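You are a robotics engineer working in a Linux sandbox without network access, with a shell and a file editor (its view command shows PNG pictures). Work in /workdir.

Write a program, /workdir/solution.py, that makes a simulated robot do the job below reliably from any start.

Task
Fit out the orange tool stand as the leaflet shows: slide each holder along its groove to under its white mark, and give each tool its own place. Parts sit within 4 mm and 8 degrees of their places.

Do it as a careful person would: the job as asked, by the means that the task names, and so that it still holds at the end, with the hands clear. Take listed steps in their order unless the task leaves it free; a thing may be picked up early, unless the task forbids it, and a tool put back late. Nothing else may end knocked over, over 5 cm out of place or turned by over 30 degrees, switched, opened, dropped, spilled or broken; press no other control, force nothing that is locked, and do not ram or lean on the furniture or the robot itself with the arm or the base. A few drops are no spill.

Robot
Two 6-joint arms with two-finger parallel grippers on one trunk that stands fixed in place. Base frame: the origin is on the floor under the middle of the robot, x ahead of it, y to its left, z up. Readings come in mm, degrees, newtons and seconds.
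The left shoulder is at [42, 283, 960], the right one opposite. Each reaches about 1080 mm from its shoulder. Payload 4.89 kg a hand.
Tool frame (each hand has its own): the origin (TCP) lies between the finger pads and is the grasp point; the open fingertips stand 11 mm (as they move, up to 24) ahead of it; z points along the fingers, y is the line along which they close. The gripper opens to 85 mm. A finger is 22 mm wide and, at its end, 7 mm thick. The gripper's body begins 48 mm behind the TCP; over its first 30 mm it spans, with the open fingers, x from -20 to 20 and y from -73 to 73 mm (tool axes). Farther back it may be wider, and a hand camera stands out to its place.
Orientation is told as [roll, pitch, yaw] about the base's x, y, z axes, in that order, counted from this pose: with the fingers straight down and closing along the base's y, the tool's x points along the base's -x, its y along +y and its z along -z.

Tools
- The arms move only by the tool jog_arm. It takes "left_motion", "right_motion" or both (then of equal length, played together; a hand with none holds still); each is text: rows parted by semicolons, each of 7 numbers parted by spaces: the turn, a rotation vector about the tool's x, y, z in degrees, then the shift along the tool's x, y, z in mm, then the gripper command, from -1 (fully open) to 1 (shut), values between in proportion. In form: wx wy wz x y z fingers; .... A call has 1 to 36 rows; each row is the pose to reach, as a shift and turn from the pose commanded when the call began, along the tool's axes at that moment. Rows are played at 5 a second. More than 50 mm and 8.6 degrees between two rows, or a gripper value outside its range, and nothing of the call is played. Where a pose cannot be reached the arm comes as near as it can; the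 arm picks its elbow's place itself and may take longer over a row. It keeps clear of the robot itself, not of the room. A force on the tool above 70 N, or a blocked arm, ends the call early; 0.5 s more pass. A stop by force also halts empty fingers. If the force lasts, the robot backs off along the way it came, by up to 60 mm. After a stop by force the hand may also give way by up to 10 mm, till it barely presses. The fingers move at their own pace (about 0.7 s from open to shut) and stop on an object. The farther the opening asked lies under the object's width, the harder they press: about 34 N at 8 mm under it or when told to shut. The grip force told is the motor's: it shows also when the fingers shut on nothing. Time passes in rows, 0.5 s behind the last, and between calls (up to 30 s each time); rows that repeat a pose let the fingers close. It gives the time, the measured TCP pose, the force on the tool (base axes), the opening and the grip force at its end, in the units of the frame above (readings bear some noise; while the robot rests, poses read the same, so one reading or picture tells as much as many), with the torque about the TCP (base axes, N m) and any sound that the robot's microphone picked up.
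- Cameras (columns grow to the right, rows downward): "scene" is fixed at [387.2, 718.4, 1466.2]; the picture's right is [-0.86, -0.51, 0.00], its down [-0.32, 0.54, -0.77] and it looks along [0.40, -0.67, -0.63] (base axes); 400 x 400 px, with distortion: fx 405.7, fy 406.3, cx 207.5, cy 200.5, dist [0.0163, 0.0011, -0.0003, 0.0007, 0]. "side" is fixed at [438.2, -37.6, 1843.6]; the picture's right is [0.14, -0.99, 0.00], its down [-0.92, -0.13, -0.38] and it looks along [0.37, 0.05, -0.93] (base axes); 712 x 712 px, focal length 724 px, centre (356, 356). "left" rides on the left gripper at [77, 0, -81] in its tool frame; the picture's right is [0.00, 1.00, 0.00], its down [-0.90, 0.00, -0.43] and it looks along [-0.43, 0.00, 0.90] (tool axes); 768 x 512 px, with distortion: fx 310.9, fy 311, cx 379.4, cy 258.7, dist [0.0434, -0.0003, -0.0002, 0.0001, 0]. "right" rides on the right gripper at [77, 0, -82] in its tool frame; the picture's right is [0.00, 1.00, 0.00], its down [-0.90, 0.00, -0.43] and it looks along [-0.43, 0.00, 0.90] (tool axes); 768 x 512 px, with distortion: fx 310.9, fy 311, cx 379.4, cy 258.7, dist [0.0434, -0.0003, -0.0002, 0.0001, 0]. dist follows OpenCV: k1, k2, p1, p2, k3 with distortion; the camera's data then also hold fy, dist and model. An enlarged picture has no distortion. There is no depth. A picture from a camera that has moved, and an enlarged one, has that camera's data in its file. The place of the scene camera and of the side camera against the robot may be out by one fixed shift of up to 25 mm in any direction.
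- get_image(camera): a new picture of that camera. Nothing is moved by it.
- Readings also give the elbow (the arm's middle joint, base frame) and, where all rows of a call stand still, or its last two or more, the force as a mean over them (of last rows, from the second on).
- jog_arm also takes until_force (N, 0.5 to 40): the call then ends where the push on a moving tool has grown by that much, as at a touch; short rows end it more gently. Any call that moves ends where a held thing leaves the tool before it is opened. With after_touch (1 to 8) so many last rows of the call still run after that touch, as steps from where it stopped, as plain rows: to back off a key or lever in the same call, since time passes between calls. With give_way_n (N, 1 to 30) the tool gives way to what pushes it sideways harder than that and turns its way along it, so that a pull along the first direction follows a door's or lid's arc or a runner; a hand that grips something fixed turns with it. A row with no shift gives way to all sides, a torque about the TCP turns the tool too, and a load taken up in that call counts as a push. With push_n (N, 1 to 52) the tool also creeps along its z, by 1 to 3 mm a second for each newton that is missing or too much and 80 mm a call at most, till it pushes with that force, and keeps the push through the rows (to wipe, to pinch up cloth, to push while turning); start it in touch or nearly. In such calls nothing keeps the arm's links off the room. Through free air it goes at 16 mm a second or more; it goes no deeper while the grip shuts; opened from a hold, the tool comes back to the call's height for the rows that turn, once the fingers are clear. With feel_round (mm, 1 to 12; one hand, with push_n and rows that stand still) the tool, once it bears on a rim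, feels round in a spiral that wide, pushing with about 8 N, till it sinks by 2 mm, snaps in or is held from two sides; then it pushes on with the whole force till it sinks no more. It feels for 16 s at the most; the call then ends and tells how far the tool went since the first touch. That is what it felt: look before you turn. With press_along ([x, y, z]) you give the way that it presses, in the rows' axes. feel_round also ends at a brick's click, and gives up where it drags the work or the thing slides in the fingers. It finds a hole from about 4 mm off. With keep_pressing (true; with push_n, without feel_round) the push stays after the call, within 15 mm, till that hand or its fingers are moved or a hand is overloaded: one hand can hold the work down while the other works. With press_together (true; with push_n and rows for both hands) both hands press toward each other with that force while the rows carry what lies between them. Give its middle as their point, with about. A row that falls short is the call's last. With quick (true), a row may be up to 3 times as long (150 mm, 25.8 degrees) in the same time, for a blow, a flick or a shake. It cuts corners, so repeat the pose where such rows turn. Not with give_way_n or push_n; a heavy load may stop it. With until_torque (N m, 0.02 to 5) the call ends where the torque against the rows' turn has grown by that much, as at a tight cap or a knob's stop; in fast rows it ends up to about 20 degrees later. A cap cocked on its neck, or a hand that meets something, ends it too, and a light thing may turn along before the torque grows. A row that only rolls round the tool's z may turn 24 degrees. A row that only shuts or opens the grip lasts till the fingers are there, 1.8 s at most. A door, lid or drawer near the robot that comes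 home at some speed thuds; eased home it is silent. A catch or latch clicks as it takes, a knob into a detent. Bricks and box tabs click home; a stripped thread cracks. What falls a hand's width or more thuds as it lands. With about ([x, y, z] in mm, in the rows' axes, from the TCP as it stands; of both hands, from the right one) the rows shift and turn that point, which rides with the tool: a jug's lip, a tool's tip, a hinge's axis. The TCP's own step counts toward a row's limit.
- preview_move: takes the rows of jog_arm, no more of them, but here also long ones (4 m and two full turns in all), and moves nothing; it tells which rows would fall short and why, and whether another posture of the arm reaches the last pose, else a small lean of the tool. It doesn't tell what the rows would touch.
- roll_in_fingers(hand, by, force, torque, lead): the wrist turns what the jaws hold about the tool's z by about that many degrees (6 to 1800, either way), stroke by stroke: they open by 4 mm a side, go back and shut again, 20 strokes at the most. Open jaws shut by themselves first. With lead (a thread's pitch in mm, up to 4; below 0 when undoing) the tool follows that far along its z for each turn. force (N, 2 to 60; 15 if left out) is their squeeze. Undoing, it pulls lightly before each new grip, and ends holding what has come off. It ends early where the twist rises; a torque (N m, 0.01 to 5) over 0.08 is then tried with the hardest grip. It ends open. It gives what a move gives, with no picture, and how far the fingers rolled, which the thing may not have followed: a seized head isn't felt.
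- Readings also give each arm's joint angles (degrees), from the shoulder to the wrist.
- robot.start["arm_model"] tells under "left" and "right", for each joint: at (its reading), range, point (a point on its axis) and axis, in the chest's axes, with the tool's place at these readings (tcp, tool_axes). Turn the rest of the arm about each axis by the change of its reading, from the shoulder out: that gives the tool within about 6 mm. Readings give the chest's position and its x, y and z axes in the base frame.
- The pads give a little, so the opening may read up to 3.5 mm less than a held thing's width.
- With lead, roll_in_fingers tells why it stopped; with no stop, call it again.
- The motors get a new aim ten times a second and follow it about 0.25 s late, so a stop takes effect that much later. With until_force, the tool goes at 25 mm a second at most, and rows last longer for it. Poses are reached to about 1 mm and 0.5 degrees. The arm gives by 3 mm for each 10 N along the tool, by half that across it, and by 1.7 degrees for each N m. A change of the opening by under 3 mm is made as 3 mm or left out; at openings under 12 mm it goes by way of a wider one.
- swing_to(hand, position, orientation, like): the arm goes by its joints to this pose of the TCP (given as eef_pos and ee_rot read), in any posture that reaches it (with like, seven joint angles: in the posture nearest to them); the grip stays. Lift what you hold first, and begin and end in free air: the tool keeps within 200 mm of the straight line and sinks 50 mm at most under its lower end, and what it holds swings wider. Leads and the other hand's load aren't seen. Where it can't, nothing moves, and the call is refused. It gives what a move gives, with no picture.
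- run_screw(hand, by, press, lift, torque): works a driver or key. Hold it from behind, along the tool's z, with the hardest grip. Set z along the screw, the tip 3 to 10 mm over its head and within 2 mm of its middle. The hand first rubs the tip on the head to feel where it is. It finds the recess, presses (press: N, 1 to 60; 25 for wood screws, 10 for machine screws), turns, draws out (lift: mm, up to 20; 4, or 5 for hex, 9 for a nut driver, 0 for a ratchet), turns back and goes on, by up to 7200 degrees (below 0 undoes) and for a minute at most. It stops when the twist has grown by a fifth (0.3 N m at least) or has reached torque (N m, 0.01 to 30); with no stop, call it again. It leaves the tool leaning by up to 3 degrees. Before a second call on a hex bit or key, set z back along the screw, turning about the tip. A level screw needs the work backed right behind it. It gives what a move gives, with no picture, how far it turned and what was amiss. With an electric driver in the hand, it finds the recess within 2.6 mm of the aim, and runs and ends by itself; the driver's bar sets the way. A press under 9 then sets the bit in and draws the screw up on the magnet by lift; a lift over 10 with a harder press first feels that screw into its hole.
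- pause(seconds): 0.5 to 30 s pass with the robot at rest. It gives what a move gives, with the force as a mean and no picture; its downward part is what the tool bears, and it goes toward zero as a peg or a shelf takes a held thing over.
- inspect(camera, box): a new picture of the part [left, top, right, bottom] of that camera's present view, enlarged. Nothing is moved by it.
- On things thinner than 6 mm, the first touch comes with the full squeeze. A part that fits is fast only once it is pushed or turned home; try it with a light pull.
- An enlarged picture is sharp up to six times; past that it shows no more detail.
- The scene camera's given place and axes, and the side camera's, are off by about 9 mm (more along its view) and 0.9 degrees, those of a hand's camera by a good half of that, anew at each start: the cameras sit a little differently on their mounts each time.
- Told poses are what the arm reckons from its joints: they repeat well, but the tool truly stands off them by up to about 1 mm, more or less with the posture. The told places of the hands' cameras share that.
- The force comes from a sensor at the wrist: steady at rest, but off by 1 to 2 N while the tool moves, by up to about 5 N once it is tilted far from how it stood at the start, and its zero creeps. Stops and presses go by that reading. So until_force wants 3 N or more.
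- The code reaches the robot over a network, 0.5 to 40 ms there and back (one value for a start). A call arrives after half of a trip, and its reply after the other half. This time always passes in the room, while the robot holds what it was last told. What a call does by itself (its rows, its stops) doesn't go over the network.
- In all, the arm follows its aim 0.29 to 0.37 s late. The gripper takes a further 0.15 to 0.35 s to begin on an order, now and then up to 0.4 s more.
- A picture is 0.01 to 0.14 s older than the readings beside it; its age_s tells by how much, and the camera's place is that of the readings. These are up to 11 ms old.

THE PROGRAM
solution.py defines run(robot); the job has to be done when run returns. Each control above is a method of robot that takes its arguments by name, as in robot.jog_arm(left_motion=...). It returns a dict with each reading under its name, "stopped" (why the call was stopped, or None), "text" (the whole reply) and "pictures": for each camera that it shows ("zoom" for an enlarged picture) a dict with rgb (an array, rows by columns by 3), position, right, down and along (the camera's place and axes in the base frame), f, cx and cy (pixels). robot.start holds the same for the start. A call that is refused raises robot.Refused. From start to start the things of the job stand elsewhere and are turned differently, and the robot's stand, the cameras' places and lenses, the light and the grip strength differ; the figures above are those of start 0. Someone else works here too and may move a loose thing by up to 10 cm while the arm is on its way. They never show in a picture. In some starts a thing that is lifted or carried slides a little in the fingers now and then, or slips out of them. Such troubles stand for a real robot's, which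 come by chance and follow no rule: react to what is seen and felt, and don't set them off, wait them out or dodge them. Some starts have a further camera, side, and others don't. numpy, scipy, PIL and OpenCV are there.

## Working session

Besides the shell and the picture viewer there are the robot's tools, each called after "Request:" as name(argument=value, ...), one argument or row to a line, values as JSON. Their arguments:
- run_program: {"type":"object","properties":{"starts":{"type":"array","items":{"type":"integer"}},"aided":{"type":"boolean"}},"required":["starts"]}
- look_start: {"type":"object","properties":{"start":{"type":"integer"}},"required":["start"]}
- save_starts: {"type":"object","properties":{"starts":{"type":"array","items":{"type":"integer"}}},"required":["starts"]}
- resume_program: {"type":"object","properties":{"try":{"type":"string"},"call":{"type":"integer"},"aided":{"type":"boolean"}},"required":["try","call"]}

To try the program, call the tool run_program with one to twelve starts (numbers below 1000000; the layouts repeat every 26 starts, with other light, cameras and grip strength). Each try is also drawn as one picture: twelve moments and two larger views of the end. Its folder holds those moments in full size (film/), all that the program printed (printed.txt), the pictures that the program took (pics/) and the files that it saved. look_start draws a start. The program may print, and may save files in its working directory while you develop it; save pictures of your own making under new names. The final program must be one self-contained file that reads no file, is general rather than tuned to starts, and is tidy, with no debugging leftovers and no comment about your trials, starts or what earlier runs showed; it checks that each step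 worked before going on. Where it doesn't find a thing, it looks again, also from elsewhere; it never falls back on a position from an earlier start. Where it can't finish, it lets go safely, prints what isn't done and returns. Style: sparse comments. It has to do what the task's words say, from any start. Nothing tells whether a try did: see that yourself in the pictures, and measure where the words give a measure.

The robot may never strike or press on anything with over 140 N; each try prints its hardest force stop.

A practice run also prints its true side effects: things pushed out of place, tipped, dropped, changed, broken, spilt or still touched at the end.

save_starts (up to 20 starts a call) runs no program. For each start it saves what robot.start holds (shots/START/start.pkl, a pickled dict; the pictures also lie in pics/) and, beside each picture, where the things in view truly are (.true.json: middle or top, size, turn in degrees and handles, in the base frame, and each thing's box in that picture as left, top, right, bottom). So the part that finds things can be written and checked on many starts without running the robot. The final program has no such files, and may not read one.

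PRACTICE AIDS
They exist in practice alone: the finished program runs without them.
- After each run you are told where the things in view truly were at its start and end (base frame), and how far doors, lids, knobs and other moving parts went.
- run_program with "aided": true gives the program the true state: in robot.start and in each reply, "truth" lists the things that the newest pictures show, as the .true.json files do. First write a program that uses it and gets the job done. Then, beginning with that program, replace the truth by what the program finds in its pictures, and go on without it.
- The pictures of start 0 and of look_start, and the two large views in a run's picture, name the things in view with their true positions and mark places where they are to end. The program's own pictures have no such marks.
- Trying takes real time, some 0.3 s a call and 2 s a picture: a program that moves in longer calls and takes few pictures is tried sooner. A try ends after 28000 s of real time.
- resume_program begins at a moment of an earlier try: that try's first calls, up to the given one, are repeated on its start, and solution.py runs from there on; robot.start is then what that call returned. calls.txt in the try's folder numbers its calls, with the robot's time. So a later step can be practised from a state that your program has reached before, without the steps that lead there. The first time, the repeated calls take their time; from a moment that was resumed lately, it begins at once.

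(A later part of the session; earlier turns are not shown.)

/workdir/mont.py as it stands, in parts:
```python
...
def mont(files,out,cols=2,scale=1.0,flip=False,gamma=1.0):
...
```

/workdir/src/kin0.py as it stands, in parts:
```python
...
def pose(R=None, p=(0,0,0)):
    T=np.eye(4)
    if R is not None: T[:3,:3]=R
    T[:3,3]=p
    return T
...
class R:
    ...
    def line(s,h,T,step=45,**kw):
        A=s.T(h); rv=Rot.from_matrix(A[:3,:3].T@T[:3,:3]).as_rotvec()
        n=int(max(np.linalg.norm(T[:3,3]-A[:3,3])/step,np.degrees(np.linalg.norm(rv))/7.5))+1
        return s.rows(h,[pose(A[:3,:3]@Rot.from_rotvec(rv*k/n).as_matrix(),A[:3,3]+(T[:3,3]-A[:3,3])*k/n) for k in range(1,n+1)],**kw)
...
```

View /tmp/m1.png

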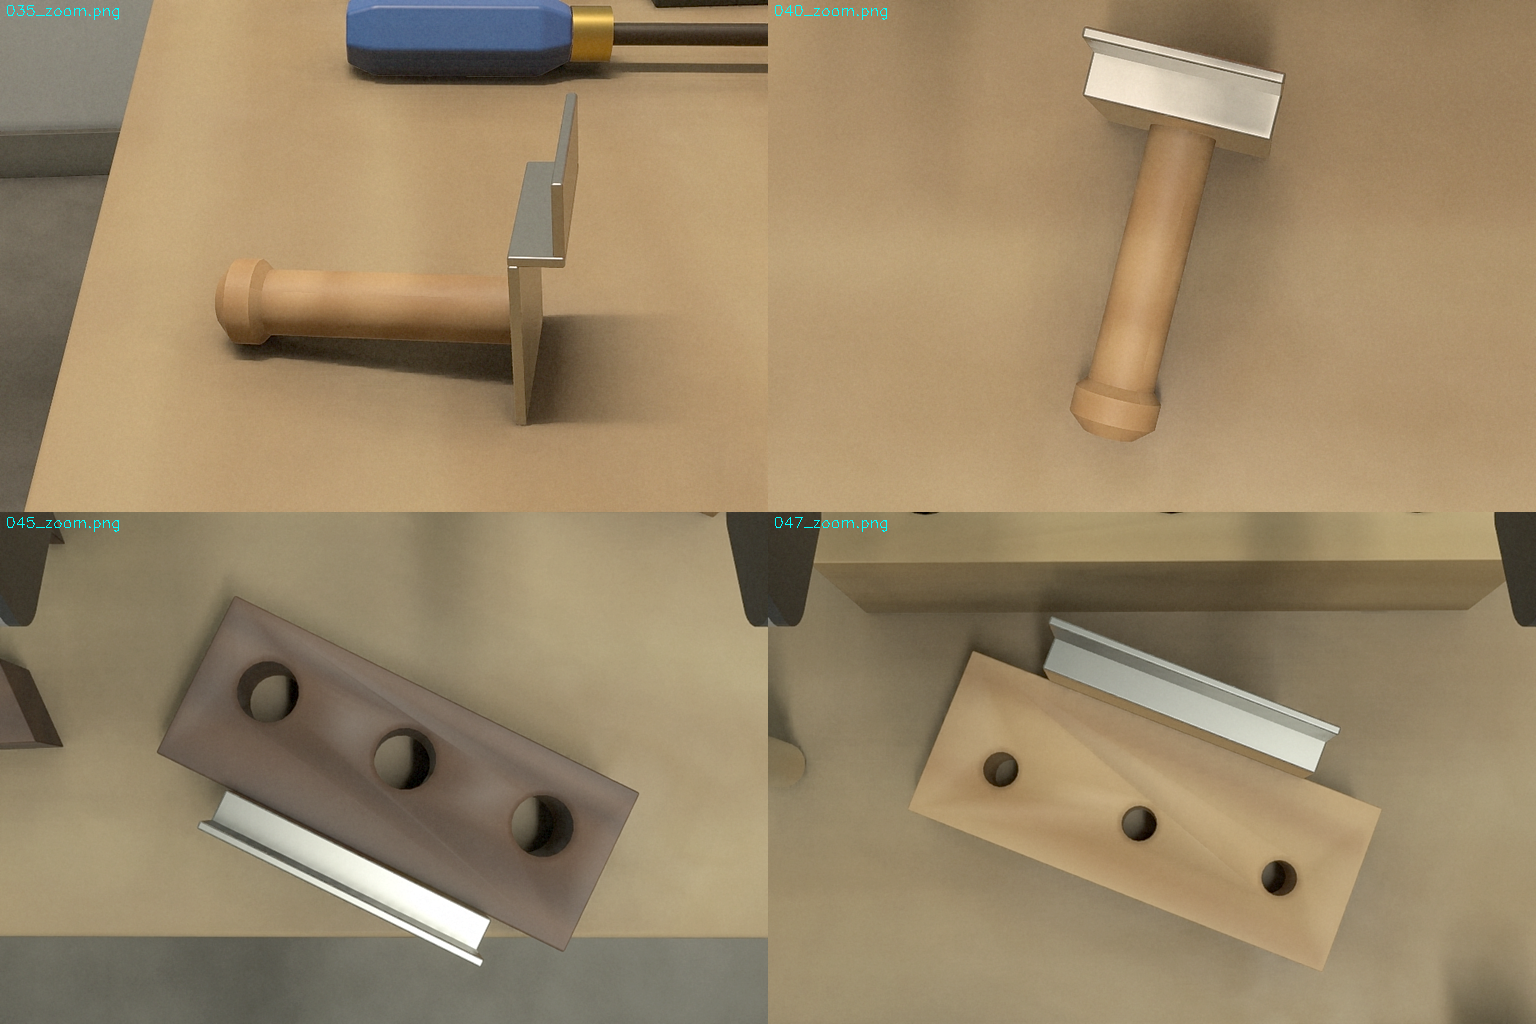

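```bash
cd /workdir; ls runs/006_start0/pics/*.png | xargs -n1 basename | tr '\n' ' '; rm /tmp/m1.png; python3 mont.py 006_start0 3 8 19 21 46 50 -f -g 0.8 -s 0.85 -o /tmp/m1.png; cat runs/006_start0/pics/003*.json
```

```text
000_left.png 000_right.png 000_scene.png 000_side.png 003_zoom.png 004_right.png 007_zoom.png 009_zoom.png 010_zoom.png 012_zoom.png 015_zoom.png 017_zoom.png 020_zoom.png 022_zoom.png 024_zoom.png 027_zoom.png 029_zoom.png 032_zoom.png 034_zoom.png 037_zoom.png 038_zoom.png 042_zoom.png 044_zoom.png 046_zoom.png 047_zoom.png 050_zoom.png 053_zoom.png 055_zoom.png 058_zoom.png 060_zoom.png 063_zoom.png 065_zoom.png 066_zoom.png 068_zoom.png {"position": [559.1, -51.3, 1050.0], "right": [-0.1469, 0.9891, -0.0004], "down": [0.5669, 0.0844, 0.8195], "along": [0.8106, 0.1202, -0.5731], "f": 319.7, "cx": 380.3, "cy": 258.3, "age_s": 0.039}Traceback (most recent call last):
  File "/workdir/mont.py", line 20, in <module>
    mont([glob.glob(f'/workdir/runs/{a.run}*/pics/{int(n):03d}_*.png')[0] for n in a.n],a.o,a.c,a.s,a.f,a.g)
          ~~~~~~~~~~~~~~~~~~~~~~~~~~~~~~~~~~~~~~~~~~~~~~~~~~~~~~~~~~~~^^^
IndexError: list index out of range
```

```bash
cd /workdir; python3 mont.py 006_start0 3 9 22 24 53 58 -f -g 0.8 -s 0.85 -o /tmp/m1.png
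```

```text
(no output)
```

View /tmp/m1.png

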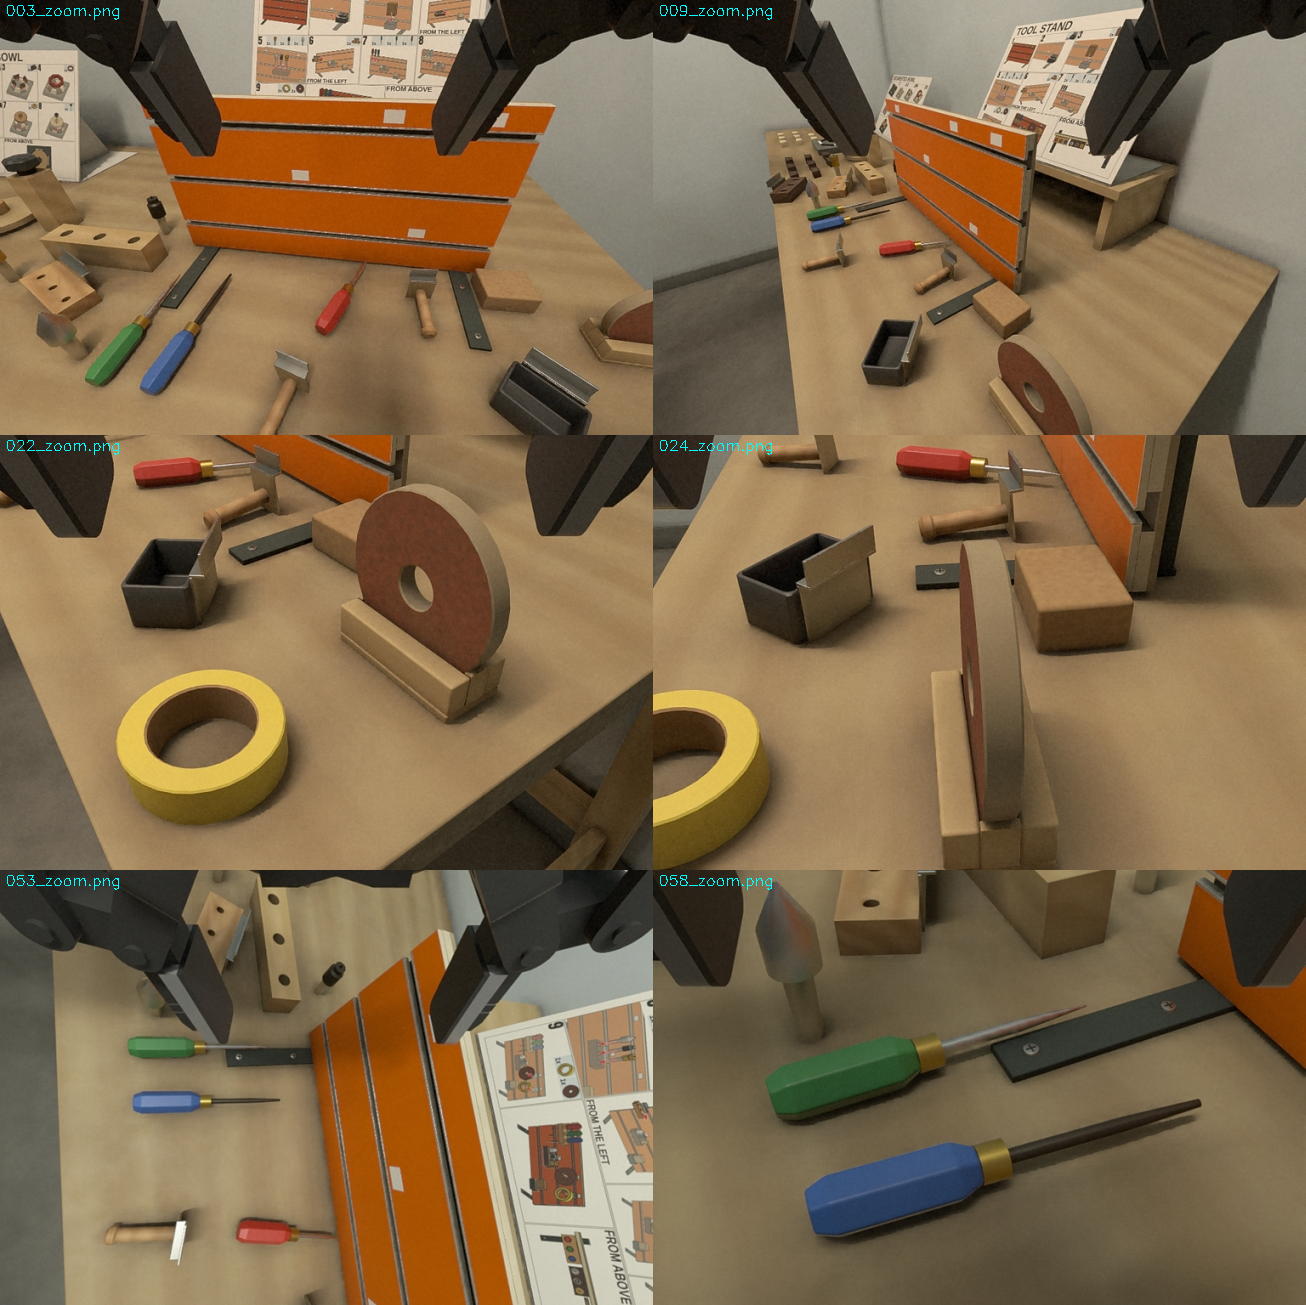

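```bash
cd /workdir; cat > ba.py <<'EOF'
import sys,glob,json,cv2,pickle,itertools
sys.path.insert(0,'src')
from kin0 import *
from scipy.optimize import least_squares
from scipy.sparse import lil_matrix
def load(f):
    j=json.load(open(f[:-4]+'.json')); im=cv2.imread(f)
    if 'dist' in j:
        K=np.array([[j['f'],0,j['cx']],[0,j['fy'],j['cy']],[0,0,1]])
        K2=K.copy();K2[1,1]=j['f']
        im=cv2.undistort(im,K,np.array(j['dist']),None,K2)
    Rm=Rot.from_matrix(np.c_[j['right'],j['down'],j['along']]).as_matrix()
    return dict(file=f,im=im,f=j['f'],c=np.array([j['cx'],j['cy']]),T=pose(Rm,j['position']),raw='dist' in j)
def views(spec):
    V=[]
    for run,h,lo,hi in spec:
        for f in sorted(glob.glob(f'runs/{run}/pics/*.png')):
            n=int(f.split('/')[-1][:3])
            if lo<=n<=hi and n>0: v=load(f); v['h']=h; v['id']=run[:3]+'_%d'%n; V.append(v)
    return V
S0=[('004_start0',1,1,99),('005_start0',1,20,40),('005_start0',0,44,99),('006_start0',1,1,38),('006_start0',0,42,99)]
if __name__=='__main__':
    V=views(S0)
    sift=cv2.SIFT_create(3000,contrastThreshold=0.02)
    for v in V:
        k,d=sift.detectAndCompute(cv2.cvtColor(v['im'],cv2.COLOR_BGR2GRAY),None)
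        v['k']=np.array([p.pt for p in k]); v['d']=d; v['sz']=np.array([p.size for p in k])
    M=[]
    bf=cv2.BFMatcher()
    def rays(v,uv,X=np.eye(4),dc=0,df=0):
        T=v['T']@X
        d=np.c_[(uv-v['c']-dc)/(v['f']*(1+df)),np.ones(len(uv))]@T[:3,:3].T
        return T[:3,3],d/np.linalg.norm(d,axis=1)[:,None]
    def res(a,b,ua,ub,Xa=np.eye(4),Xb=np.eye(4),dc=0,df=0,full=False):
        oa,da=rays(a,ua,Xa,dc*(not a['raw']),df); ob,db=rays(b,ub,Xb,dc*(not b['raw']),df)
        n=np.cross(da,db); nn=np.linalg.norm(n,axis=1)
        gap=(n@(ob-oa))/nn
        ta=np.einsum('ij,ij->i',np.cross(ob-oa,db),n)/nn**2; tb=np.einsum('ij,ij->i',np.cross(ob-oa,da),n)/nn**2
        return (gap,ta,tb,nn) if full else gap/np.hypot(0.3,0.4*np.hypot(ta/a['f'],tb/b['f']))
    for a,b in itertools.combinations(range(len(V)),2):
        A,B=V[a],V[b]
        if np.linalg.norm(A['T'][:3,3]-B['T'][:3,3])<60: continue
        m=[x for x,y in bf.knnMatch(A['d'],B['d'],k=2) if x.distance<0.7*y.distance]
        if len(m)<8: continue
        ua=A['k'][[x.queryIdx for x in m]]; ub=B['k'][[x.trainIdx for x in m]]
        gap,ta,tb,nn=res(A,B,ua,ub,full=True)
        ok=(abs(gap)<15)&(ta>150)&(tb>150)&(ta<700)&(tb<700)&(nn>0.12)
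        if ok.sum()>=8:
            i=np.where(ok)[0][:60]; M.append((a,b,ua[i],ub[i]))
    print(len(V),len(M),sum(len(m[2]) for m in M))
    def X(p): return pose(Rot.from_rotvec(np.radians(p[:3])).as_matrix(),p[3:6])
    for mode in 0,1:
        def f(p):
            Xs=[X(p[:6]),X(p[6:12])]
            return np.concatenate([res(V[a],V[b],ua,ub,Xs[V[a]['h']],Xs[V[b]['h']],p[12]*mode,p[13]*mode/100) for a,b,ua,ub in M]+[p*0.05])
        p=np.zeros(14)
        for sc in 10,3,1: p=least_squares(f,p,loss='cauchy',f_scale=sc).x
        print(np.round(p,2),np.median(abs(f(p))))
        if mode==0: pickle.dump([X(p[:6]),X(p[6:12])],open('/tmp/X0.pkl','wb'))
EOF
time python3 ba.py
```

```text
53 207 5082
[-0.38 -0.31  0.09  1.28  3.06  2.85 -0.28  0.31  0.19 -1.57 -1.31  9.63
  0.    0.  ] 0.42381976699377466
[-0.38 -0.31  0.09  1.22  3.    2.65 -0.29  0.31  0.19 -1.58 -1.39  9.43
 -0.05  0.05] 0.424278375930521
real	0m21.340s
user	0m30.778s
sys	0m0.752s
```

```bash
cd /workdir; cat > src/a_geom.py <<'EOF'
"""Fits out the slatwall tool stand in the order of its leaflet. Lengths in mm, angles in degrees."""
import itertools

import cv2
import numpy as np
from scipy.spatial import ConvexHull
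from scipy.spatial.transform import Rotation

HANDS = ("left", "right")
EX, EY, EZ = np.eye(3)


# ---------------------------------------------------------------- frames

def pose(R=None, p=(0, 0, 0)):
    T = np.eye(4)
    if R is not None:
        T[:3, :3] = R
    T[:3, 3] = p
    return T


def shift(x, y=None, z=None):
    return pose(None, x if y is None else (x, y, z))


def turn(axis, degrees):
    return pose(cv2.Rodrigues(np.radians(degrees) * np.asarray(axis, float))[0])


def twist(v):
    """Pose from a rotation vector in radians and a shift."""
    return pose(cv2.Rodrigues(np.array(v[:3], float))[0], v[3:])


def rotvec(R):
    return Rotation.from_matrix(R[:3, :3]).as_rotvec()


def inv(T):
    return pose(T[:3, :3].T, -T[:3, :3].T @ T[:3, 3])


def apply(T, points):
    return np.asarray(points, float) @ T[:3, :3].T + T[:3, 3]


def norm(v):
    return np.sqrt(np.sum(np.square(v), axis=-1))


def unit(v):
    return np.asarray(v, float) / np.maximum(norm(v), 1e-9)[..., None]


def angle(a, b):
    return np.degrees(np.arccos(np.clip(unit(a) @ unit(b), -1, 1)))


def apart(A, B):
    """Distance and angle between two poses."""
    cos = (np.sum(A[:3, :3] * B[:3, :3]) - 1) / 2
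    return norm(A[:3, 3] - B[:3, 3]), np.degrees(np.arccos(np.clip(cos, -1, 1)))


def blend(A, B, n):
    """n poses on the straight way from A (left out) to B."""
    w = rotvec(A[:3, :3].T @ B[:3, :3])
    return [pose(A[:3, :3] @ cv2.Rodrigues(w * s)[0], A[:3, 3] + s * (B[:3, 3] - A[:3, 3]))
            for s in np.arange(1, n + 1) / n]


def swing(a, b):
    """The least turn that takes direction a to direction b."""
    axis = np.cross(a, b)
    if norm(axis) < 1e-9:
        axis = np.cross(a, EX if abs(a[0]) < 0.9 else EY)
    return turn(unit(axis), angle(a, b))


# ---------------------------------------------------------------- shapes

class Solid:
    """A convex body with its faces, its edges and a bounding box or cylinder."""

    def __init__(self, points, frame=np.eye(4), round_=False):
        local = np.asarray(points, float)
        self.corners = apply(frame, local)
        hull = ConvexHull(self.corners)
        faces = hull.equations
        self.planes = np.unique(faces.round(3), axis=0)
        self.edges = []
        for i, (triangle, others) in enumerate(zip(hull.simplices, hull.neighbors)):
            for k, j in enumerate(others):
                if j > i and faces[i, :3] @ faces[j, :3] < 0.9999:
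                    self.edges.append((*np.delete(triangle, k), faces[i, :3], faces[j, :3]))
        low, high = local.min(0), local.max(0)
        self.frame, self.half, self.round = frame @ shift((low + high) / 2), (high - low) / 2, round_
        if round_:
            self.half[:2] = self.half[:2].max()


def box(x, y, z, frame=np.eye(4)):
    return Solid(list(itertools.product(x, y, z)), frame)


def ring(radius, z, sides=24):
    a = np.arange(sides) * 2 * np.pi / sides
    return np.c_[radius * np.cos(a), radius * np.sin(a), np.full(sides, float(z))]


def lathe(*profile, sides=24, frame=np.eye(4)):
    return Solid(np.vstack([ring(r, z, sides) for r, z in profile]), frame, True)


def outline(x, y, z, radius):
    """A level rectangle with rounded corners."""
    points = []
    for k, (i, j) in enumerate([(1, 1), (0, 1), (0, 0), (1, 0)]):
        a = np.radians(90 * k + np.linspace(0, 90, 5))
        middle = np.array([x[i] - radius * (2 * i - 1), y[j] - radius * (2 * j - 1), z])
        points.append(middle + radius * np.c_[np.cos(a), np.sin(a), 0 * a])
    return np.vstack(points)


class Shape:
    """Convex solids and closed lines drawn on their faces, sampled along the edges."""

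    def __init__(self, solids, lines=(), spacing=3.0, plain=()):
        self.solids = list(solids) + list(plain)
        corners, edges = [], []
        for solid in solids:
            edges += [(a + len(corners), b + len(corners), m, n) for a, b, m, n in solid.edges]
            corners += list(solid.corners)
        for points, normal in lines:
            k = len(corners)
            edges += [(k + i, k + (i + 1) % len(points), normal, normal) for i in range(len(points))]
            corners += list(points)
        self.corners = np.array(corners, float)
        self.extent = np.vstack([s.corners for s in self.solids])
        self.middle = (self.extent.min(0) + self.extent.max(0)) / 2
        self.radius = norm(self.extent - self.middle).max()
        if not edges:
            return
        a, b, m, n = (np.array(column) for column in zip(*edges))
        length = norm(self.corners[b] - self.corners[a])
        count = np.ceil(length / spacing).astype(int)
        edge = np.repeat(np.arange(len(a)), count)
        self.share = np.concatenate([(np.arange(c) + 0.5) / c for c in count])[:, None]
        self.ends = a[edge], b[edge]
        self.points = self.corners[a[edge]] * (1 - self.share) + self.corners[b[edge]] * self.share
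        self.along = unit(self.corners[b] - self.corners[a])[edge]
        self.normals = m[edge].astype(float), n[edge].astype(float)
        bend = np.sum(m * n, axis=1)[edge]
        self.sharp = (bend < 0.9) | (bend > 0.99999)
        self.weight = (length / count)[edge] / spacing

    def hides(self, eye, points, slack=0.4):
        """Which points lie behind or inside this shape, seen from eye (all in its own frame)."""
        hidden = np.zeros(len(points), bool)
        rays = points - eye
        reach = np.clip(rays @ (self.middle - eye) / np.sum(rays * rays, axis=1), 0, 1)
        near = np.flatnonzero(norm(eye + reach[:, None] * rays - self.middle) < self.radius)
        for solid in self.solids if len(near) else ():
            start = solid.planes[:, :3] @ eye + solid.planes[:, 3] + slack
            rate = rays[near] @ solid.planes[:, :3].T
            rate[np.abs(rate) < 1e-9] = 1e-9
            t = -start / rate
            enter = np.where(rate < 0, t, 0).max(axis=1)
            leave = np.where(rate > 0, t, 1).min(axis=1)
            hidden[near] |= np.maximum(enter, 0) < np.minimum(leave, 1)
        return hidden

    def visible(self, eye):
        """Indices of the edge samples that show from eye."""
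        a, b = (np.sum((eye - self.points) * n, axis=1) > 0 for n in self.normals)
        index = np.flatnonzero(np.where(self.sharp, a | b, a ^ b))
        return index[~self.hides(eye, self.points[index])]
EOF
cat > dev.py <<'EOF'
import sys,glob,json,cv2,pickle
import numpy as np
sys.path.insert(0,'/workdir/src')
import ba
X0=pickle.load(open('/tmp/X0.pkl','rb'))
_V=None
def V0():
    global _V
    if _V is None:
        _V={v['id']:v for v in ba.views(ba.S0)}
        for v in _V.values(): v['T']=v['T']@X0[v['h']]
    return _V
def ray(id,u,v_,flip=True):
    v=V0()[id]
    if flip: u,v_=767-u,511-v_
    d=v['T'][:3,:3]@np.r_[(np.array([u,v_])-v['c'])/v['f'],1]
    return v['T'][:3,3],d/np.linalg.norm(d)
def onplane(id,u,v,ax,val,flip=True):
    o,d=ray(id,u,v,flip); return np.round(o+d*(val-o[ax])/d[ax],1)
def tri(*obs):
    A=np.zeros((3,3));b=np.zeros(3)
    for o,d in [ray(*x) for x in obs]:
        M=np.eye(3)-np.outer(d,d);A+=M;b+=M@o
    return np.round(np.linalg.solve(A,b),1)
def ortho(id,O,U,W,nu,nw,res,grid=10,gamma=0.7):
    v=V0()[id]
    uu,ww=np.meshgrid(np.arange(int(nu/res))*res,np.arange(int(nw/res))*res)
    P=np.array(O,float)+uu[...,None]*np.array(U)+ww[...,None]*np.array(W)
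    c=(P-v['T'][:3,3])@v['T'][:3,:3]
    m=(c[...,:2]/np.maximum(c[...,2:],1)*v['f']+v['c']).astype(np.float32)
    im=cv2.remap(v['im'],m[...,0],m[...,1],cv2.INTER_CUBIC)
    im=(255*(im/255.)**gamma).astype(np.uint8)
    if grid:
        for k in np.arange(0,nu,grid):
            cv2.line(im,(int(k/res),0),(int(k/res),6),(0,255,255),1); cv2.putText(im,'%d'%abs((np.array(O)+k*np.array(U))@U),(int(k/res)-10,18),0,0.35,(0,255,255))
        for k in np.arange(0,nw,grid):
            cv2.line(im,(0,int(k/res)),(6,int(k/res)),(0,255,255),1); cv2.putText(im,'%d'%abs((np.array(O)+k*np.array(W))@W),(8,int(k/res)+4),0,0.35,(0,255,255))
    return im
EOF
cat > t1.py <<'EOF'
from dev import *
from mont import mont
# marks
import itertools
pts={}
for id,v in V0().items():
    im=v['im'].astype(float); b,g,r=im[...,0],im[...,1],im[...,2]
    org=((r>1.6*g)&(g>1.6*b)&(r>70)).astype(np.uint8)
    n,l,st,ce=cv2.connectedComponentsWithStats(1-org,connectivity=4)
    for k in range(1,n):
        if 40<st[k,4]<3000 and st[k,4]>0.4*st[k,2]*st[k,3] and im[l==k].mean()>100:
            p=onplane(id,*ce[k],0,890,False)
            if abs(p[1])<250 and 750<p[2]<1000: pts.setdefault((round(p[1]/50),round(p[2]/40)),[]).append((id,*ce[k],False))
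for k,o in pts.items():
    if len(o)>2: print(k,len(o),tri(*o))
EOF
python3 t1.py
```

```text
(-3, 20) 7 [ 877.3 -126.1  806.9]
(1, 22) 15 [878.1  34.3 884.8]
(-4, 24) 4 [ 876.6 -177.3  963.3]
(-2, 24) 9 [877.2 -76.  963. ]
(-2, 20) 6 [ 877.7 -126.1  807. ]
(-3, 24) 7 [ 877.6 -179.7  963.5]
(4, 24) 3 [880.4 165.  962.4]
(-1, 24) 5 [878.3 -75.8 963.2]
(3, 24) 5 [876.8 160.2 963. ]
```

```bash
cd /workdir; cat > t1.py <<'EOF'
from dev import *
from mont import mont
a=ortho('006_42',[877.5,250,1000],[0,-1,0],[0,0,-1],500,270,0.4,grid=20)
b=ortho('006_7',[877.5,-100,1000],[0,-1,0],[0,0,-1],140,270,0.4,grid=20)
cv2.imwrite('/tmp/m1.png',np.hstack([a,b]))
EOF
python3 t1.py
```

```text
(no output)
```

View /tmp/m1.png

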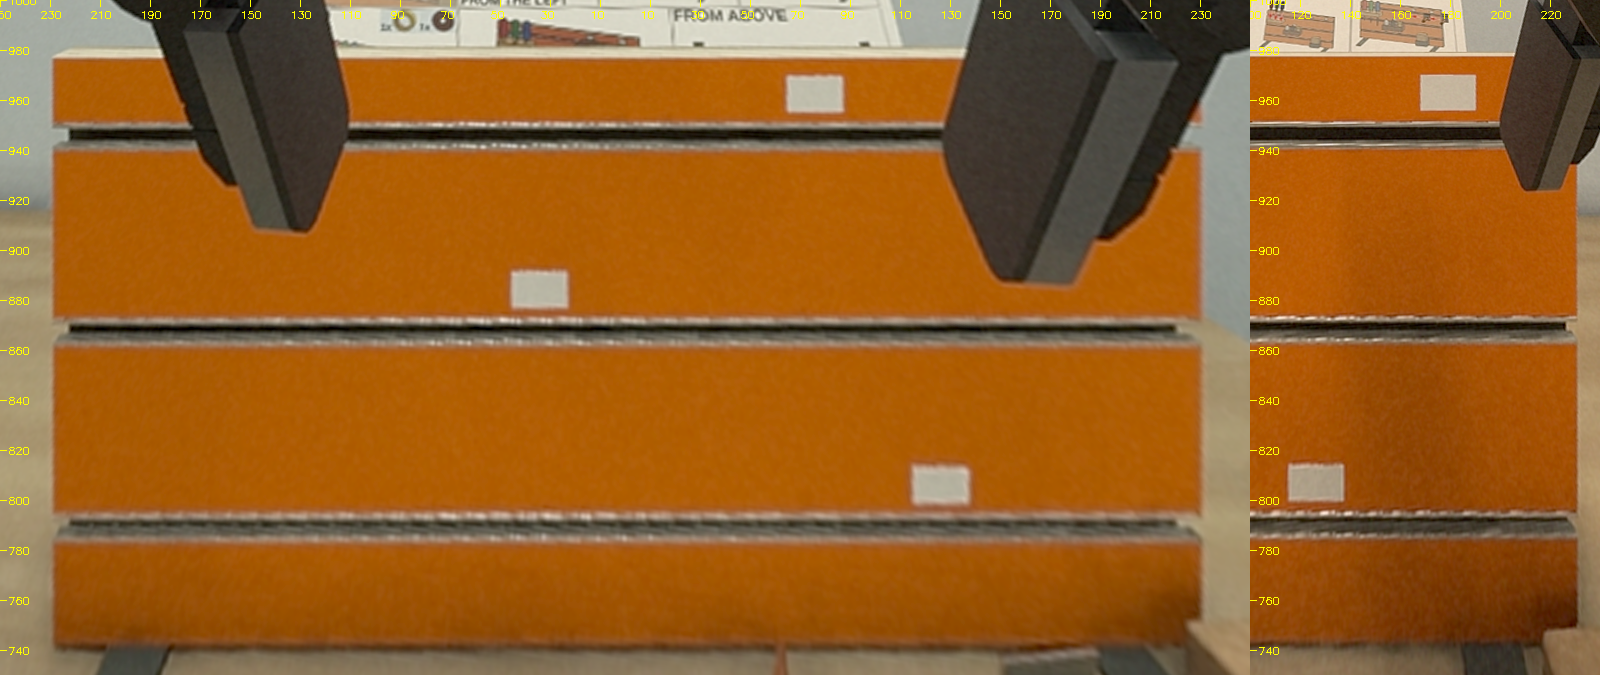

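```bash
cd /workdir; cat > t1.py <<'EOF'
from dev import *
from mont import mont
ims=[ortho(i,[870,-230.5,982],[1,0,0],[0,0,-1],40,60,0.1,grid=5,gamma=0.5) for i in ['005_21','004_10','006_27']]
# peg side view: plane through near edge of plate
yaw=np.radians(-104+90); c=np.array([663,14,763.]); ex=np.array([np.cos(yaw),np.sin(yaw),0]); ey=np.array([-np.sin(yaw),np.cos(yaw),0])
ims.append(ortho('005_35',c-17*ey+10*ex+[0,0,32],ex,[0,0,-1],40,60,0.1,grid=5))
cv2.imwrite('/tmp/m1.png',np.hstack(ims))
EOF
python3 t1.py
```

```text
(no output)
```

View /tmp/m1.png

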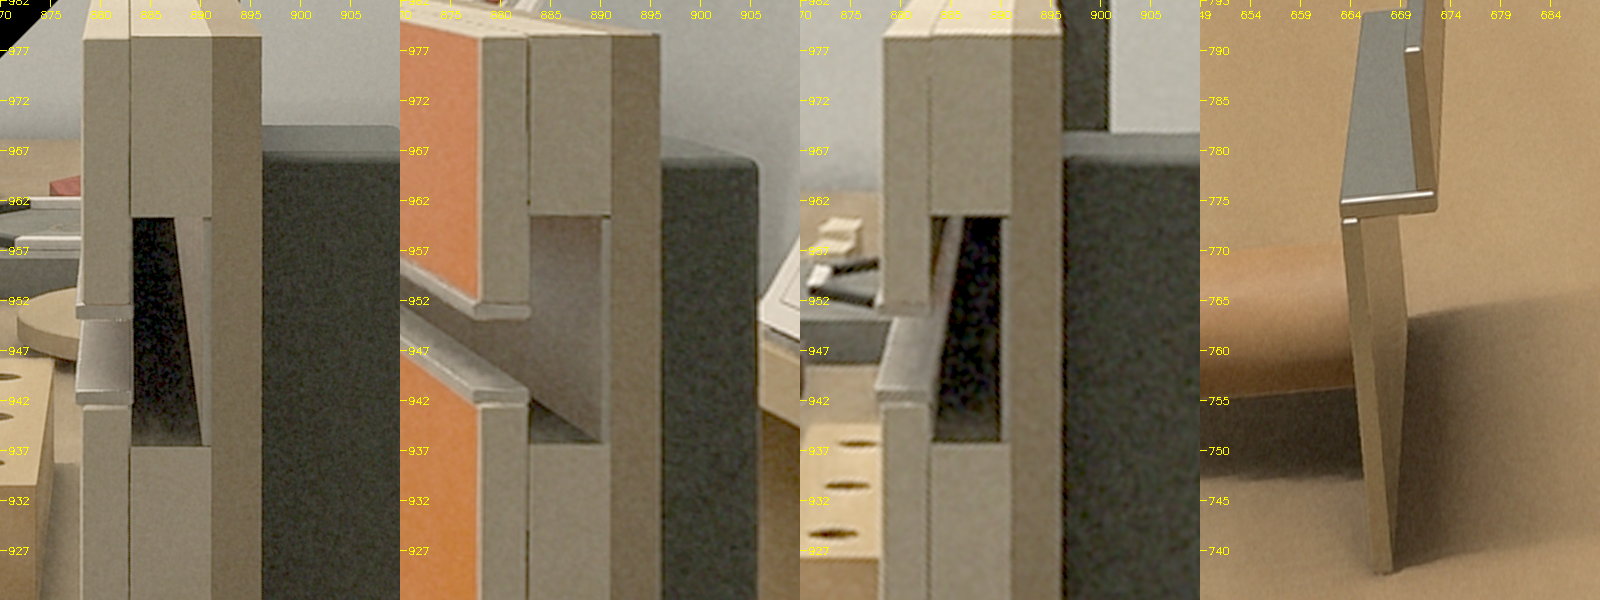

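```bash
cd /workdir; cat > src/c_vision.py <<'EOF'


# ---------------------------------------------------------------- pictures

class View:
    """An undistorted picture, the told pose of its camera and the shapes that stood in front of it."""

    def __init__(self, picture, hand, mounts, screens=()):
        rgb = np.ascontiguousarray(picture["rgb"], np.uint8)
        self.f, self.centre = float(picture["f"]), np.array([picture["cx"], picture["cy"]], float)
        if "dist" in picture:
            K = np.array([[self.f, 0, self.centre[0]], [0, self.f, self.centre[1]], [0, 0, 1]])
            rgb = cv2.undistort(rgb, K, np.array(picture["dist"], float))
        axes = np.column_stack([picture[k] for k in ("right", "down", "along")])
        self.told = pose(Rotation.from_matrix(axes).as_matrix(), picture["position"])
        self.hand, self.mounts, self.screens, self.rgb = hand, mounts, list(screens), rgb
        self.size = np.array(rgb.shape[1::-1])
        r, g, b = cv2.split(cv2.GaussianBlur(rgb.astype(np.float32), (0, 0), 0.7))
        r, g, b = (np.sqrt(c + 4) * 16 for c in (r, g, b))
        self.tone = cv2.merge([(r + 2 * g + b) / 4, 1.2 * (r - g), 0.8 * ((r + g) / 2 - b)]).astype(np.float16)

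    @property
    def T(self):
        return self.told @ self.mounts[self.hand]

    def project(self, points):
        local = apply(inv(self.T), points)
        return local[..., :2] / np.maximum(local[..., 2:], 1.0) * self.f + self.centre

    def shows(self, points, others=(), border=4):
        """Which points are in the picture and not behind the hand or the other things."""
        pixels = self.project(points)
        seen = np.all((pixels > border) & (pixels < self.size - 1 - border), axis=1)
        eye = self.T[:3, 3]
        seen &= (points - eye) @ self.T[:3, 2] > 20
        for things, slack in (self.screens, -1.5), (others, 0.6):
            for shape, T in things:
                index, back = np.flatnonzero(seen), inv(T)
                seen[index] = ~shape.hides(apply(back, eye), apply(back, points[index]), slack)
        return seen


def sample(image, pixels):
    flat = pixels.reshape(-1, 2).astype(np.float32)
    padded = np.resize(flat, (-(-len(flat) // 1024), 1024, 2))
    values = cv2.remap(image, padded, None, cv2.INTER_LINEAR, borderMode=cv2.BORDER_REPLICATE)
    return values.reshape(-1, *image.shape[2:])[:len(flat)].reshape(pixels.shape[:-1] + image.shape[2:])


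class Match:
    """The picture edges that lie near the edges of a posed shape."""

    def __init__(self, view, shape, T, others, reach):
        self.view = view
        index = shape.visible(apply(inv(T), view.T[:3, 3]))
        index = index[view.shows(apply(T, shape.points[index]), others)]
        world = apply(T, shape.points[index])
        pixels = view.project(world)
        tangent = view.project(world + shape.along[index] @ T[:3, :3].T) - pixels
        scale = view.f / np.maximum(norm(world - view.T[:3, 3]), 1)
        keep = norm(tangent) > 0.15 * scale
        self.index, self.points, self.pixels = index[keep], shape.points[index[keep]], pixels[keep]
        self.weight = (shape.weight[index] * np.minimum(norm(tangent) / scale, 1))[keep]
        if not keep.any():
            return
        self.scale = np.median(scale)
        tangent = unit(tangent[keep])
        self.normal = tangent[:, ::-1] * (1, -1)
        half = int(np.clip(reach * self.scale, 3, 40)) + 2
        steps = np.arange(-half, half + 1)
        line = self.pixels[:, None] + steps[None, :, None] * self.normal[:, None]
        tone = view.tone.astype(np.float32)
        profile = sum(sample(tone, line + k * tangent[:, None]) for k in (-3, -1.5, 0, 1.5, 3)) / 5
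        slope = norm(profile[:, 2:] - profile[:, :-2]) / 2
        before, here, after = slope[:, :-2], slope[:, 1:-1], slope[:, 2:]
        peak = np.where((here >= before) & (here > after), here, 0)
        fine = 0.5 * (before - after) / np.minimum(before - 2 * here + after, -1e-6)
        best = np.argsort(-peak, axis=1)[:, :5]
        self.offset = np.take_along_axis(steps[2:-2] + np.clip(fine, -0.5, 0.5), best, 1)
        floor = max(2.2 * np.percentile(slope, 35), 1.2)
        contrast = np.maximum(np.take_along_axis(peak, best, 1) / floor - 0.6, 0) ** 2
        self.strength = contrast / (1 + contrast)

    def pull(self, points, spread):
        """Per sample: the way to the likeliest edge in pixels, and the trust in it."""
        moved = np.sum((self.view.project(points) - self.pixels) * self.normal, axis=1)
        miss = self.offset - moved[:, None]
        sigma = max(spread * self.scale, 0.8)
        chance = self.strength * np.exp(-0.5 * (miss / sigma) ** 2)
        total = chance.sum(axis=1) + 1e-9
        return (chance * miss).sum(axis=1) / total, self.weight * total / (total + 0.15), chance.max(axis=1)

    def slopes(self, points):
        """How the pixel offsets change with the points' places in the world."""
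        T = self.view.T
        local = apply(inv(T), points)
        slope = np.c_[self.normal, -np.sum(self.normal * local[:, :2], axis=1) / local[:, 2]]
        return slope * (self.view.f / local[:, 2:]) @ T[:3, :3].T


def matches(views, shape, T, others, reach):
    found = [Match(view, shape, T, others, reach) for view in views]
    return [m for m in found if len(m.index) >= 6]


def agreement(found, T, spread=0.5):
    """The share of the shape's edges that the pictures confirm."""
    total = sum(m.weight.sum() for m in found)
    return sum(m.weight @ m.pull(apply(T, m.points), spread)[2] for m in found) / (total + 3.0)


def fit(views, shape, T, freedom, others=(), spreads=(3.0, 1.2, 0.5), pivot=None):
    """Moves a shape onto its edges. freedom has a column for each twist about the pivot that may happen."""
    found, state = [], np.zeros(freedom.shape[1])
    pivot = shape.middle if pivot is None else pivot
    for spread in spreads:
        found = matches(views, shape, T, others, 2.5 * spread)
        if not found:
            return T, 0.0
        for _ in range(10):
            centre = apply(T, pivot)
            H, g = np.eye(len(state)), -state
            for m in found:
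                points = apply(T, m.points)
                miss, trust, _ = m.pull(points, spread)
                slope = m.slopes(points)
                J = np.c_[np.cross(points - centre, slope), slope] @ freedom
                trust = trust / (1 + (0.3 * m.scale) ** 2)
                H, g = H + J.T @ (J * trust[:, None]), g + J.T @ (trust * miss)
            step = 1.3 * np.linalg.solve(H, g)
            state = state + step
            move = freedom @ step
            T = shift(centre) @ twist(move) @ shift(-centre) @ T
            if norm(move[3:]) + shape.radius * norm(move[:3]) < 0.02 * spread:
                break
    return T, agreement(found, T)


def freedoms(turns=(), shifts=()):
    """Columns for fit from (axis, degrees) and (axis, mm) pairs."""
    return np.array([np.r_[np.radians(a) * np.asarray(v), 0, 0, 0] for v, a in turns]
                    + [np.r_[0, 0, 0, s * np.asarray(v)] for v, s in shifts]).T


LEVEL = freedoms([(EZ, 20)], [(EX, 20), (EY, 20)])
FREE = freedoms([(v, 10) for v in np.eye(3)], [(v, 10) for v in np.eye(3)])
EOF
cat > meas.py <<'EOF'
exec(open('/workdir/src/a_geom.py').read()); exec(open('/workdir/src/c_vision.py').read())
import dev
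from mont import mont
def mkview(id):
    v=dev.V0()[id]; T=v['T']
    return View(dict(rgb=v['im'][...,::-1],f=v['f'],cx=v['c'][0],cy=v['c'][1],right=T[:3,0],down=T[:3,1],along=T[:3,2],position=T[:3,3]),'x',{'x':np.eye(4)})
def overlay(view,shape,T,others=(),crop=True,size=500):
    im=(255*(view.rgb[...,::-1]/255.)**0.7).astype(np.uint8).copy()
    i=shape.visible(apply(inv(T),view.T[:3,3])); P=apply(T,shape.points[i]); P=P[view.shows(P,others)]
    px=view.project(P)
    lo=np.maximum(px.min(0)-15,0).astype(int) if crop and len(px) else np.zeros(2,int); hi=np.minimum(px.max(0)+15,view.size).astype(int) if crop and len(px) else view.size
    s=size/max(hi-lo); im=cv2.resize(im[lo[1]:hi[1],lo[0]:hi[0]],None,fx=s,fy=s,interpolation=cv2.INTER_CUBIC)
    for p in (px-lo+0.5)*s-0.5: cv2.circle(im,(int(p[0]*16),int(p[1]*16)),14,(0,255,0),-1,cv2.LINE_AA,4)
    return im[::-1,::-1].copy()
def pfit(build,p0,items,fixed=(),spreads=(2,1,0.6,0.4,0.25,0.25)):
    """items: list of (T0, view ids); per-view nuisance shift"""
    names=[k for k in p0 if k not in fixed]; p=dict(p0)
    Ts=[T for T,_ in items]; Vs=[[mkview(i) for i in ids] for _,ids in items]
    for k in range(len(Ts)): Ts[k],_=fit(Vs[k],build(p),Ts[k],LEVEL,spreads=(3,2,1))
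    nv=sum(len(v) for v in Vs); n=len(names); N=n+6*len(Ts)+3*nv; nus=np.zeros((nv,3))
    for sp in spreads:
      for rep in range(2):
        sh=build(p); D=[]
        for k in names:
            q=dict(p); q[k]+=0.01; D.append((build(q).corners-sh.corners)/0.01)
        D=np.array(D); D=D[:,sh.ends[0]]*(1-sh.share)+D[:,sh.ends[1]]*sh.share
        H=np.eye(N)*1e-3; g=np.zeros(N); vi=0
        for a in range(n): H[a,a]=1/1.5**2; g[a]=(p0[names[a]]-p[names[a]])/1.5**2
        for k,T in enumerate(Ts):
            for v in Vs[k]:
                Tv=shift(nus[vi])@T
                m=Match(v,sh,Tv,(),2.5*sp); o=n+6*len(Ts)+3*vi
                H[o:o+3,o:o+3]+=np.eye(3)/0.1**2; g[o:o+3]-=nus[vi]/0.1**2
                if len(m.index)>5:
                    P=apply(Tv,m.points); miss,tr,_=m.pull(P,sp); sl=m.slopes(P); tr=tr/(1+(0.15*m.scale)**2)
                    J=np.zeros((len(P),N)); J[:,:n]=np.einsum('aij,ij->ia',D[:,m.index]@T[:3,:3].T,sl)
                    J[:,n+6*k:n+6*k+6]=np.c_[np.cross(P-T[:3,3],sl),sl]; J[:,o:o+3]=sl
                    H+=J.T@(J*tr[:,None]); g+=J.T@(tr*miss)
                vi+=1
        d=np.linalg.solve(H,g)
        for a in range(n): p[names[a]]+=d[a]
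        for k in range(len(Ts)): c=Ts[k][:3,3]; Ts[k]=shift(c)@twist(d[n+6*k:n+6*k+6])@shift(-c)@Ts[k]
        nus+=d[n+6*len(Ts):].reshape(-1,3)
    print({k:round(float(v),2) for k,v in p.items()})
    for T in Ts: print('  ',np.round(T[:3,3],1),np.round(Rotation.from_matrix(T[:3,:3]).as_euler('xyz',degrees=True),1))
    sh=build(p); ims=[]; vi=0
    for k,T in enumerate(Ts):
        for v in Vs[k]: ims.append(overlay(v,sh,shift(nus[vi])@T,size=380)); vi+=1
    return p,Ts,ims
EOF
cat > t1.py <<'EOF'
from meas import *
def tongue(p):
    w=(-p['tw']/2,p['tw']/2); t=p['t']
    return [box((-t,0),w,(0,p['zn'])),box((-t,p['gap']+t),w,(p['zn'],p['zn']+t)),box((p['gap'],p['gap']+t),w,(p['zn']+t,p['zt']))]
TG=dict(t=1.6,zn=35,zt=51.5,gap=6.3)
def rack(p):
    return Shape(tongue(p)+[box((-p['t']-p['d'],-p['t']),(-p['L']/2,p['L']/2),(0,p['h']))],[(ring(p['r'],p['h'])+[p['hx'],k*p['hp'],0],EZ) for k in (-1,0,1)],spacing=2)
def at(c,yaw,off): return shift(c[0],c[1],740)@turn(EZ,yaw+90)@shift(off,0,0)
ims=[]
p,T,i=pfit(rack,dict(TG,tw=72,d=44,L=112,h=26,r=7.5,hx=-25,hp=37),[(at((638,399),64,19),['005_45','005_50','006_63','006_60'])]); ims+=i
p,T,i=pfit(rack,dict(TG,tw=72,d=44,L=112,h=18,r=4.5,hx=-27,hp=37),[(at((761,350),-112,19),['005_47','005_50','005_52','006_63'])]); ims+=i
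AX=turn(EY,-90)
def peg(p):
    F=shift(-p['t'],0,p['zd'])@AX
    return Shape(tongue(p)+[lathe((p['r'],0),(p['r'],p['l1']),frame=F),lathe((p['r'],p['l1']),(p['R'],p['l2']),(p['R'],p['l3']),(p['r2'],p['l4']),frame=F)],spacing=2)
p,T,i=pfit(peg,dict(TG,tw=34,zd=14,r=6.5,R=8.5,l1=49,l2=52,l3=57,l4=60,r2=5),[(at((663,14),-104,27)@turn(EY,-6),['005_35','005_38','005_40','006_34'])]); ims+=i
def pocket(p):
    x=(-p['t']-p['d'],-p['t']); y=(-p['W']/2,p['W']/2); w=p['wall']
    return Shape(tongue(p)+[Solid(np.vstack([outline(x,y,0,p['r']),outline(x,y,p['h'],p['r'])]))],[(outline((x[0]+w,x[1]-w),(y[0]+w,y[1]-w),p['h'],p['r2']),EZ)],spacing=2)
p,T,i=pfit(pocket,dict(TG,tw=50,d=41,W=62,h=32,r=4,r2=2,wall=3),[(at((702,-225),-130,18),['005_28','005_30','005_33','006_24'])],fixed=['r2']); ims+=i
mont(ims,'/tmp/m1.png',4)
EOF
python3 t1.py
```

```text
{'t': 0.02, 'zn': 36.5, 'zt': 51.92, 'gap': 7.84, 'tw': 69.71, 'd': 44.04, 'L': 111.36, 'h': 28.8, 'r': 7.58, 'hx': -26.08, 'hp': 37.7}
   [620.1 406.8 738.2] [ 1.000e-01 -9.000e-01  1.541e+02]
{'t': 0.1, 'zn': 36.49, 'zt': 51.87, 'gap': 7.64, 'tw': 69.78, 'd': 43.86, 'L': 111.85, 'h': 21.56, 'r': 4.46, 'hx': -26.17, 'hp': 37.82}
   [775.5 343.5 738.5] [ -0.    0.1 -21.6]
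{'t': 0.0, 'zn': 37.26, 'zt': 50.82, 'gap': 9.53, 'tw': 34.18, 'zd': 14.46, 'r': 6.52, 'R': 8.53, 'l1': 50.15, 'l2': 52.16, 'l3': 57.21, 'l4': 60.2, 'r2': 5.01}
   [689.5   5.5 738.3] [ -0.5  -5.4 -14.6]
{'t': 0.15, 'zn': 35.37, 'zt': 49.98, 'gap': 9.59, 'tw': 49.55, 'd': 41.81, 'W': 61.72, 'h': 31.38, 'r': 3.54, 'r2': 2.0, 'wall': 1.48}
   [ 714.3 -236.6  739.4] [ -0.3  -0.6 -39.5]
```

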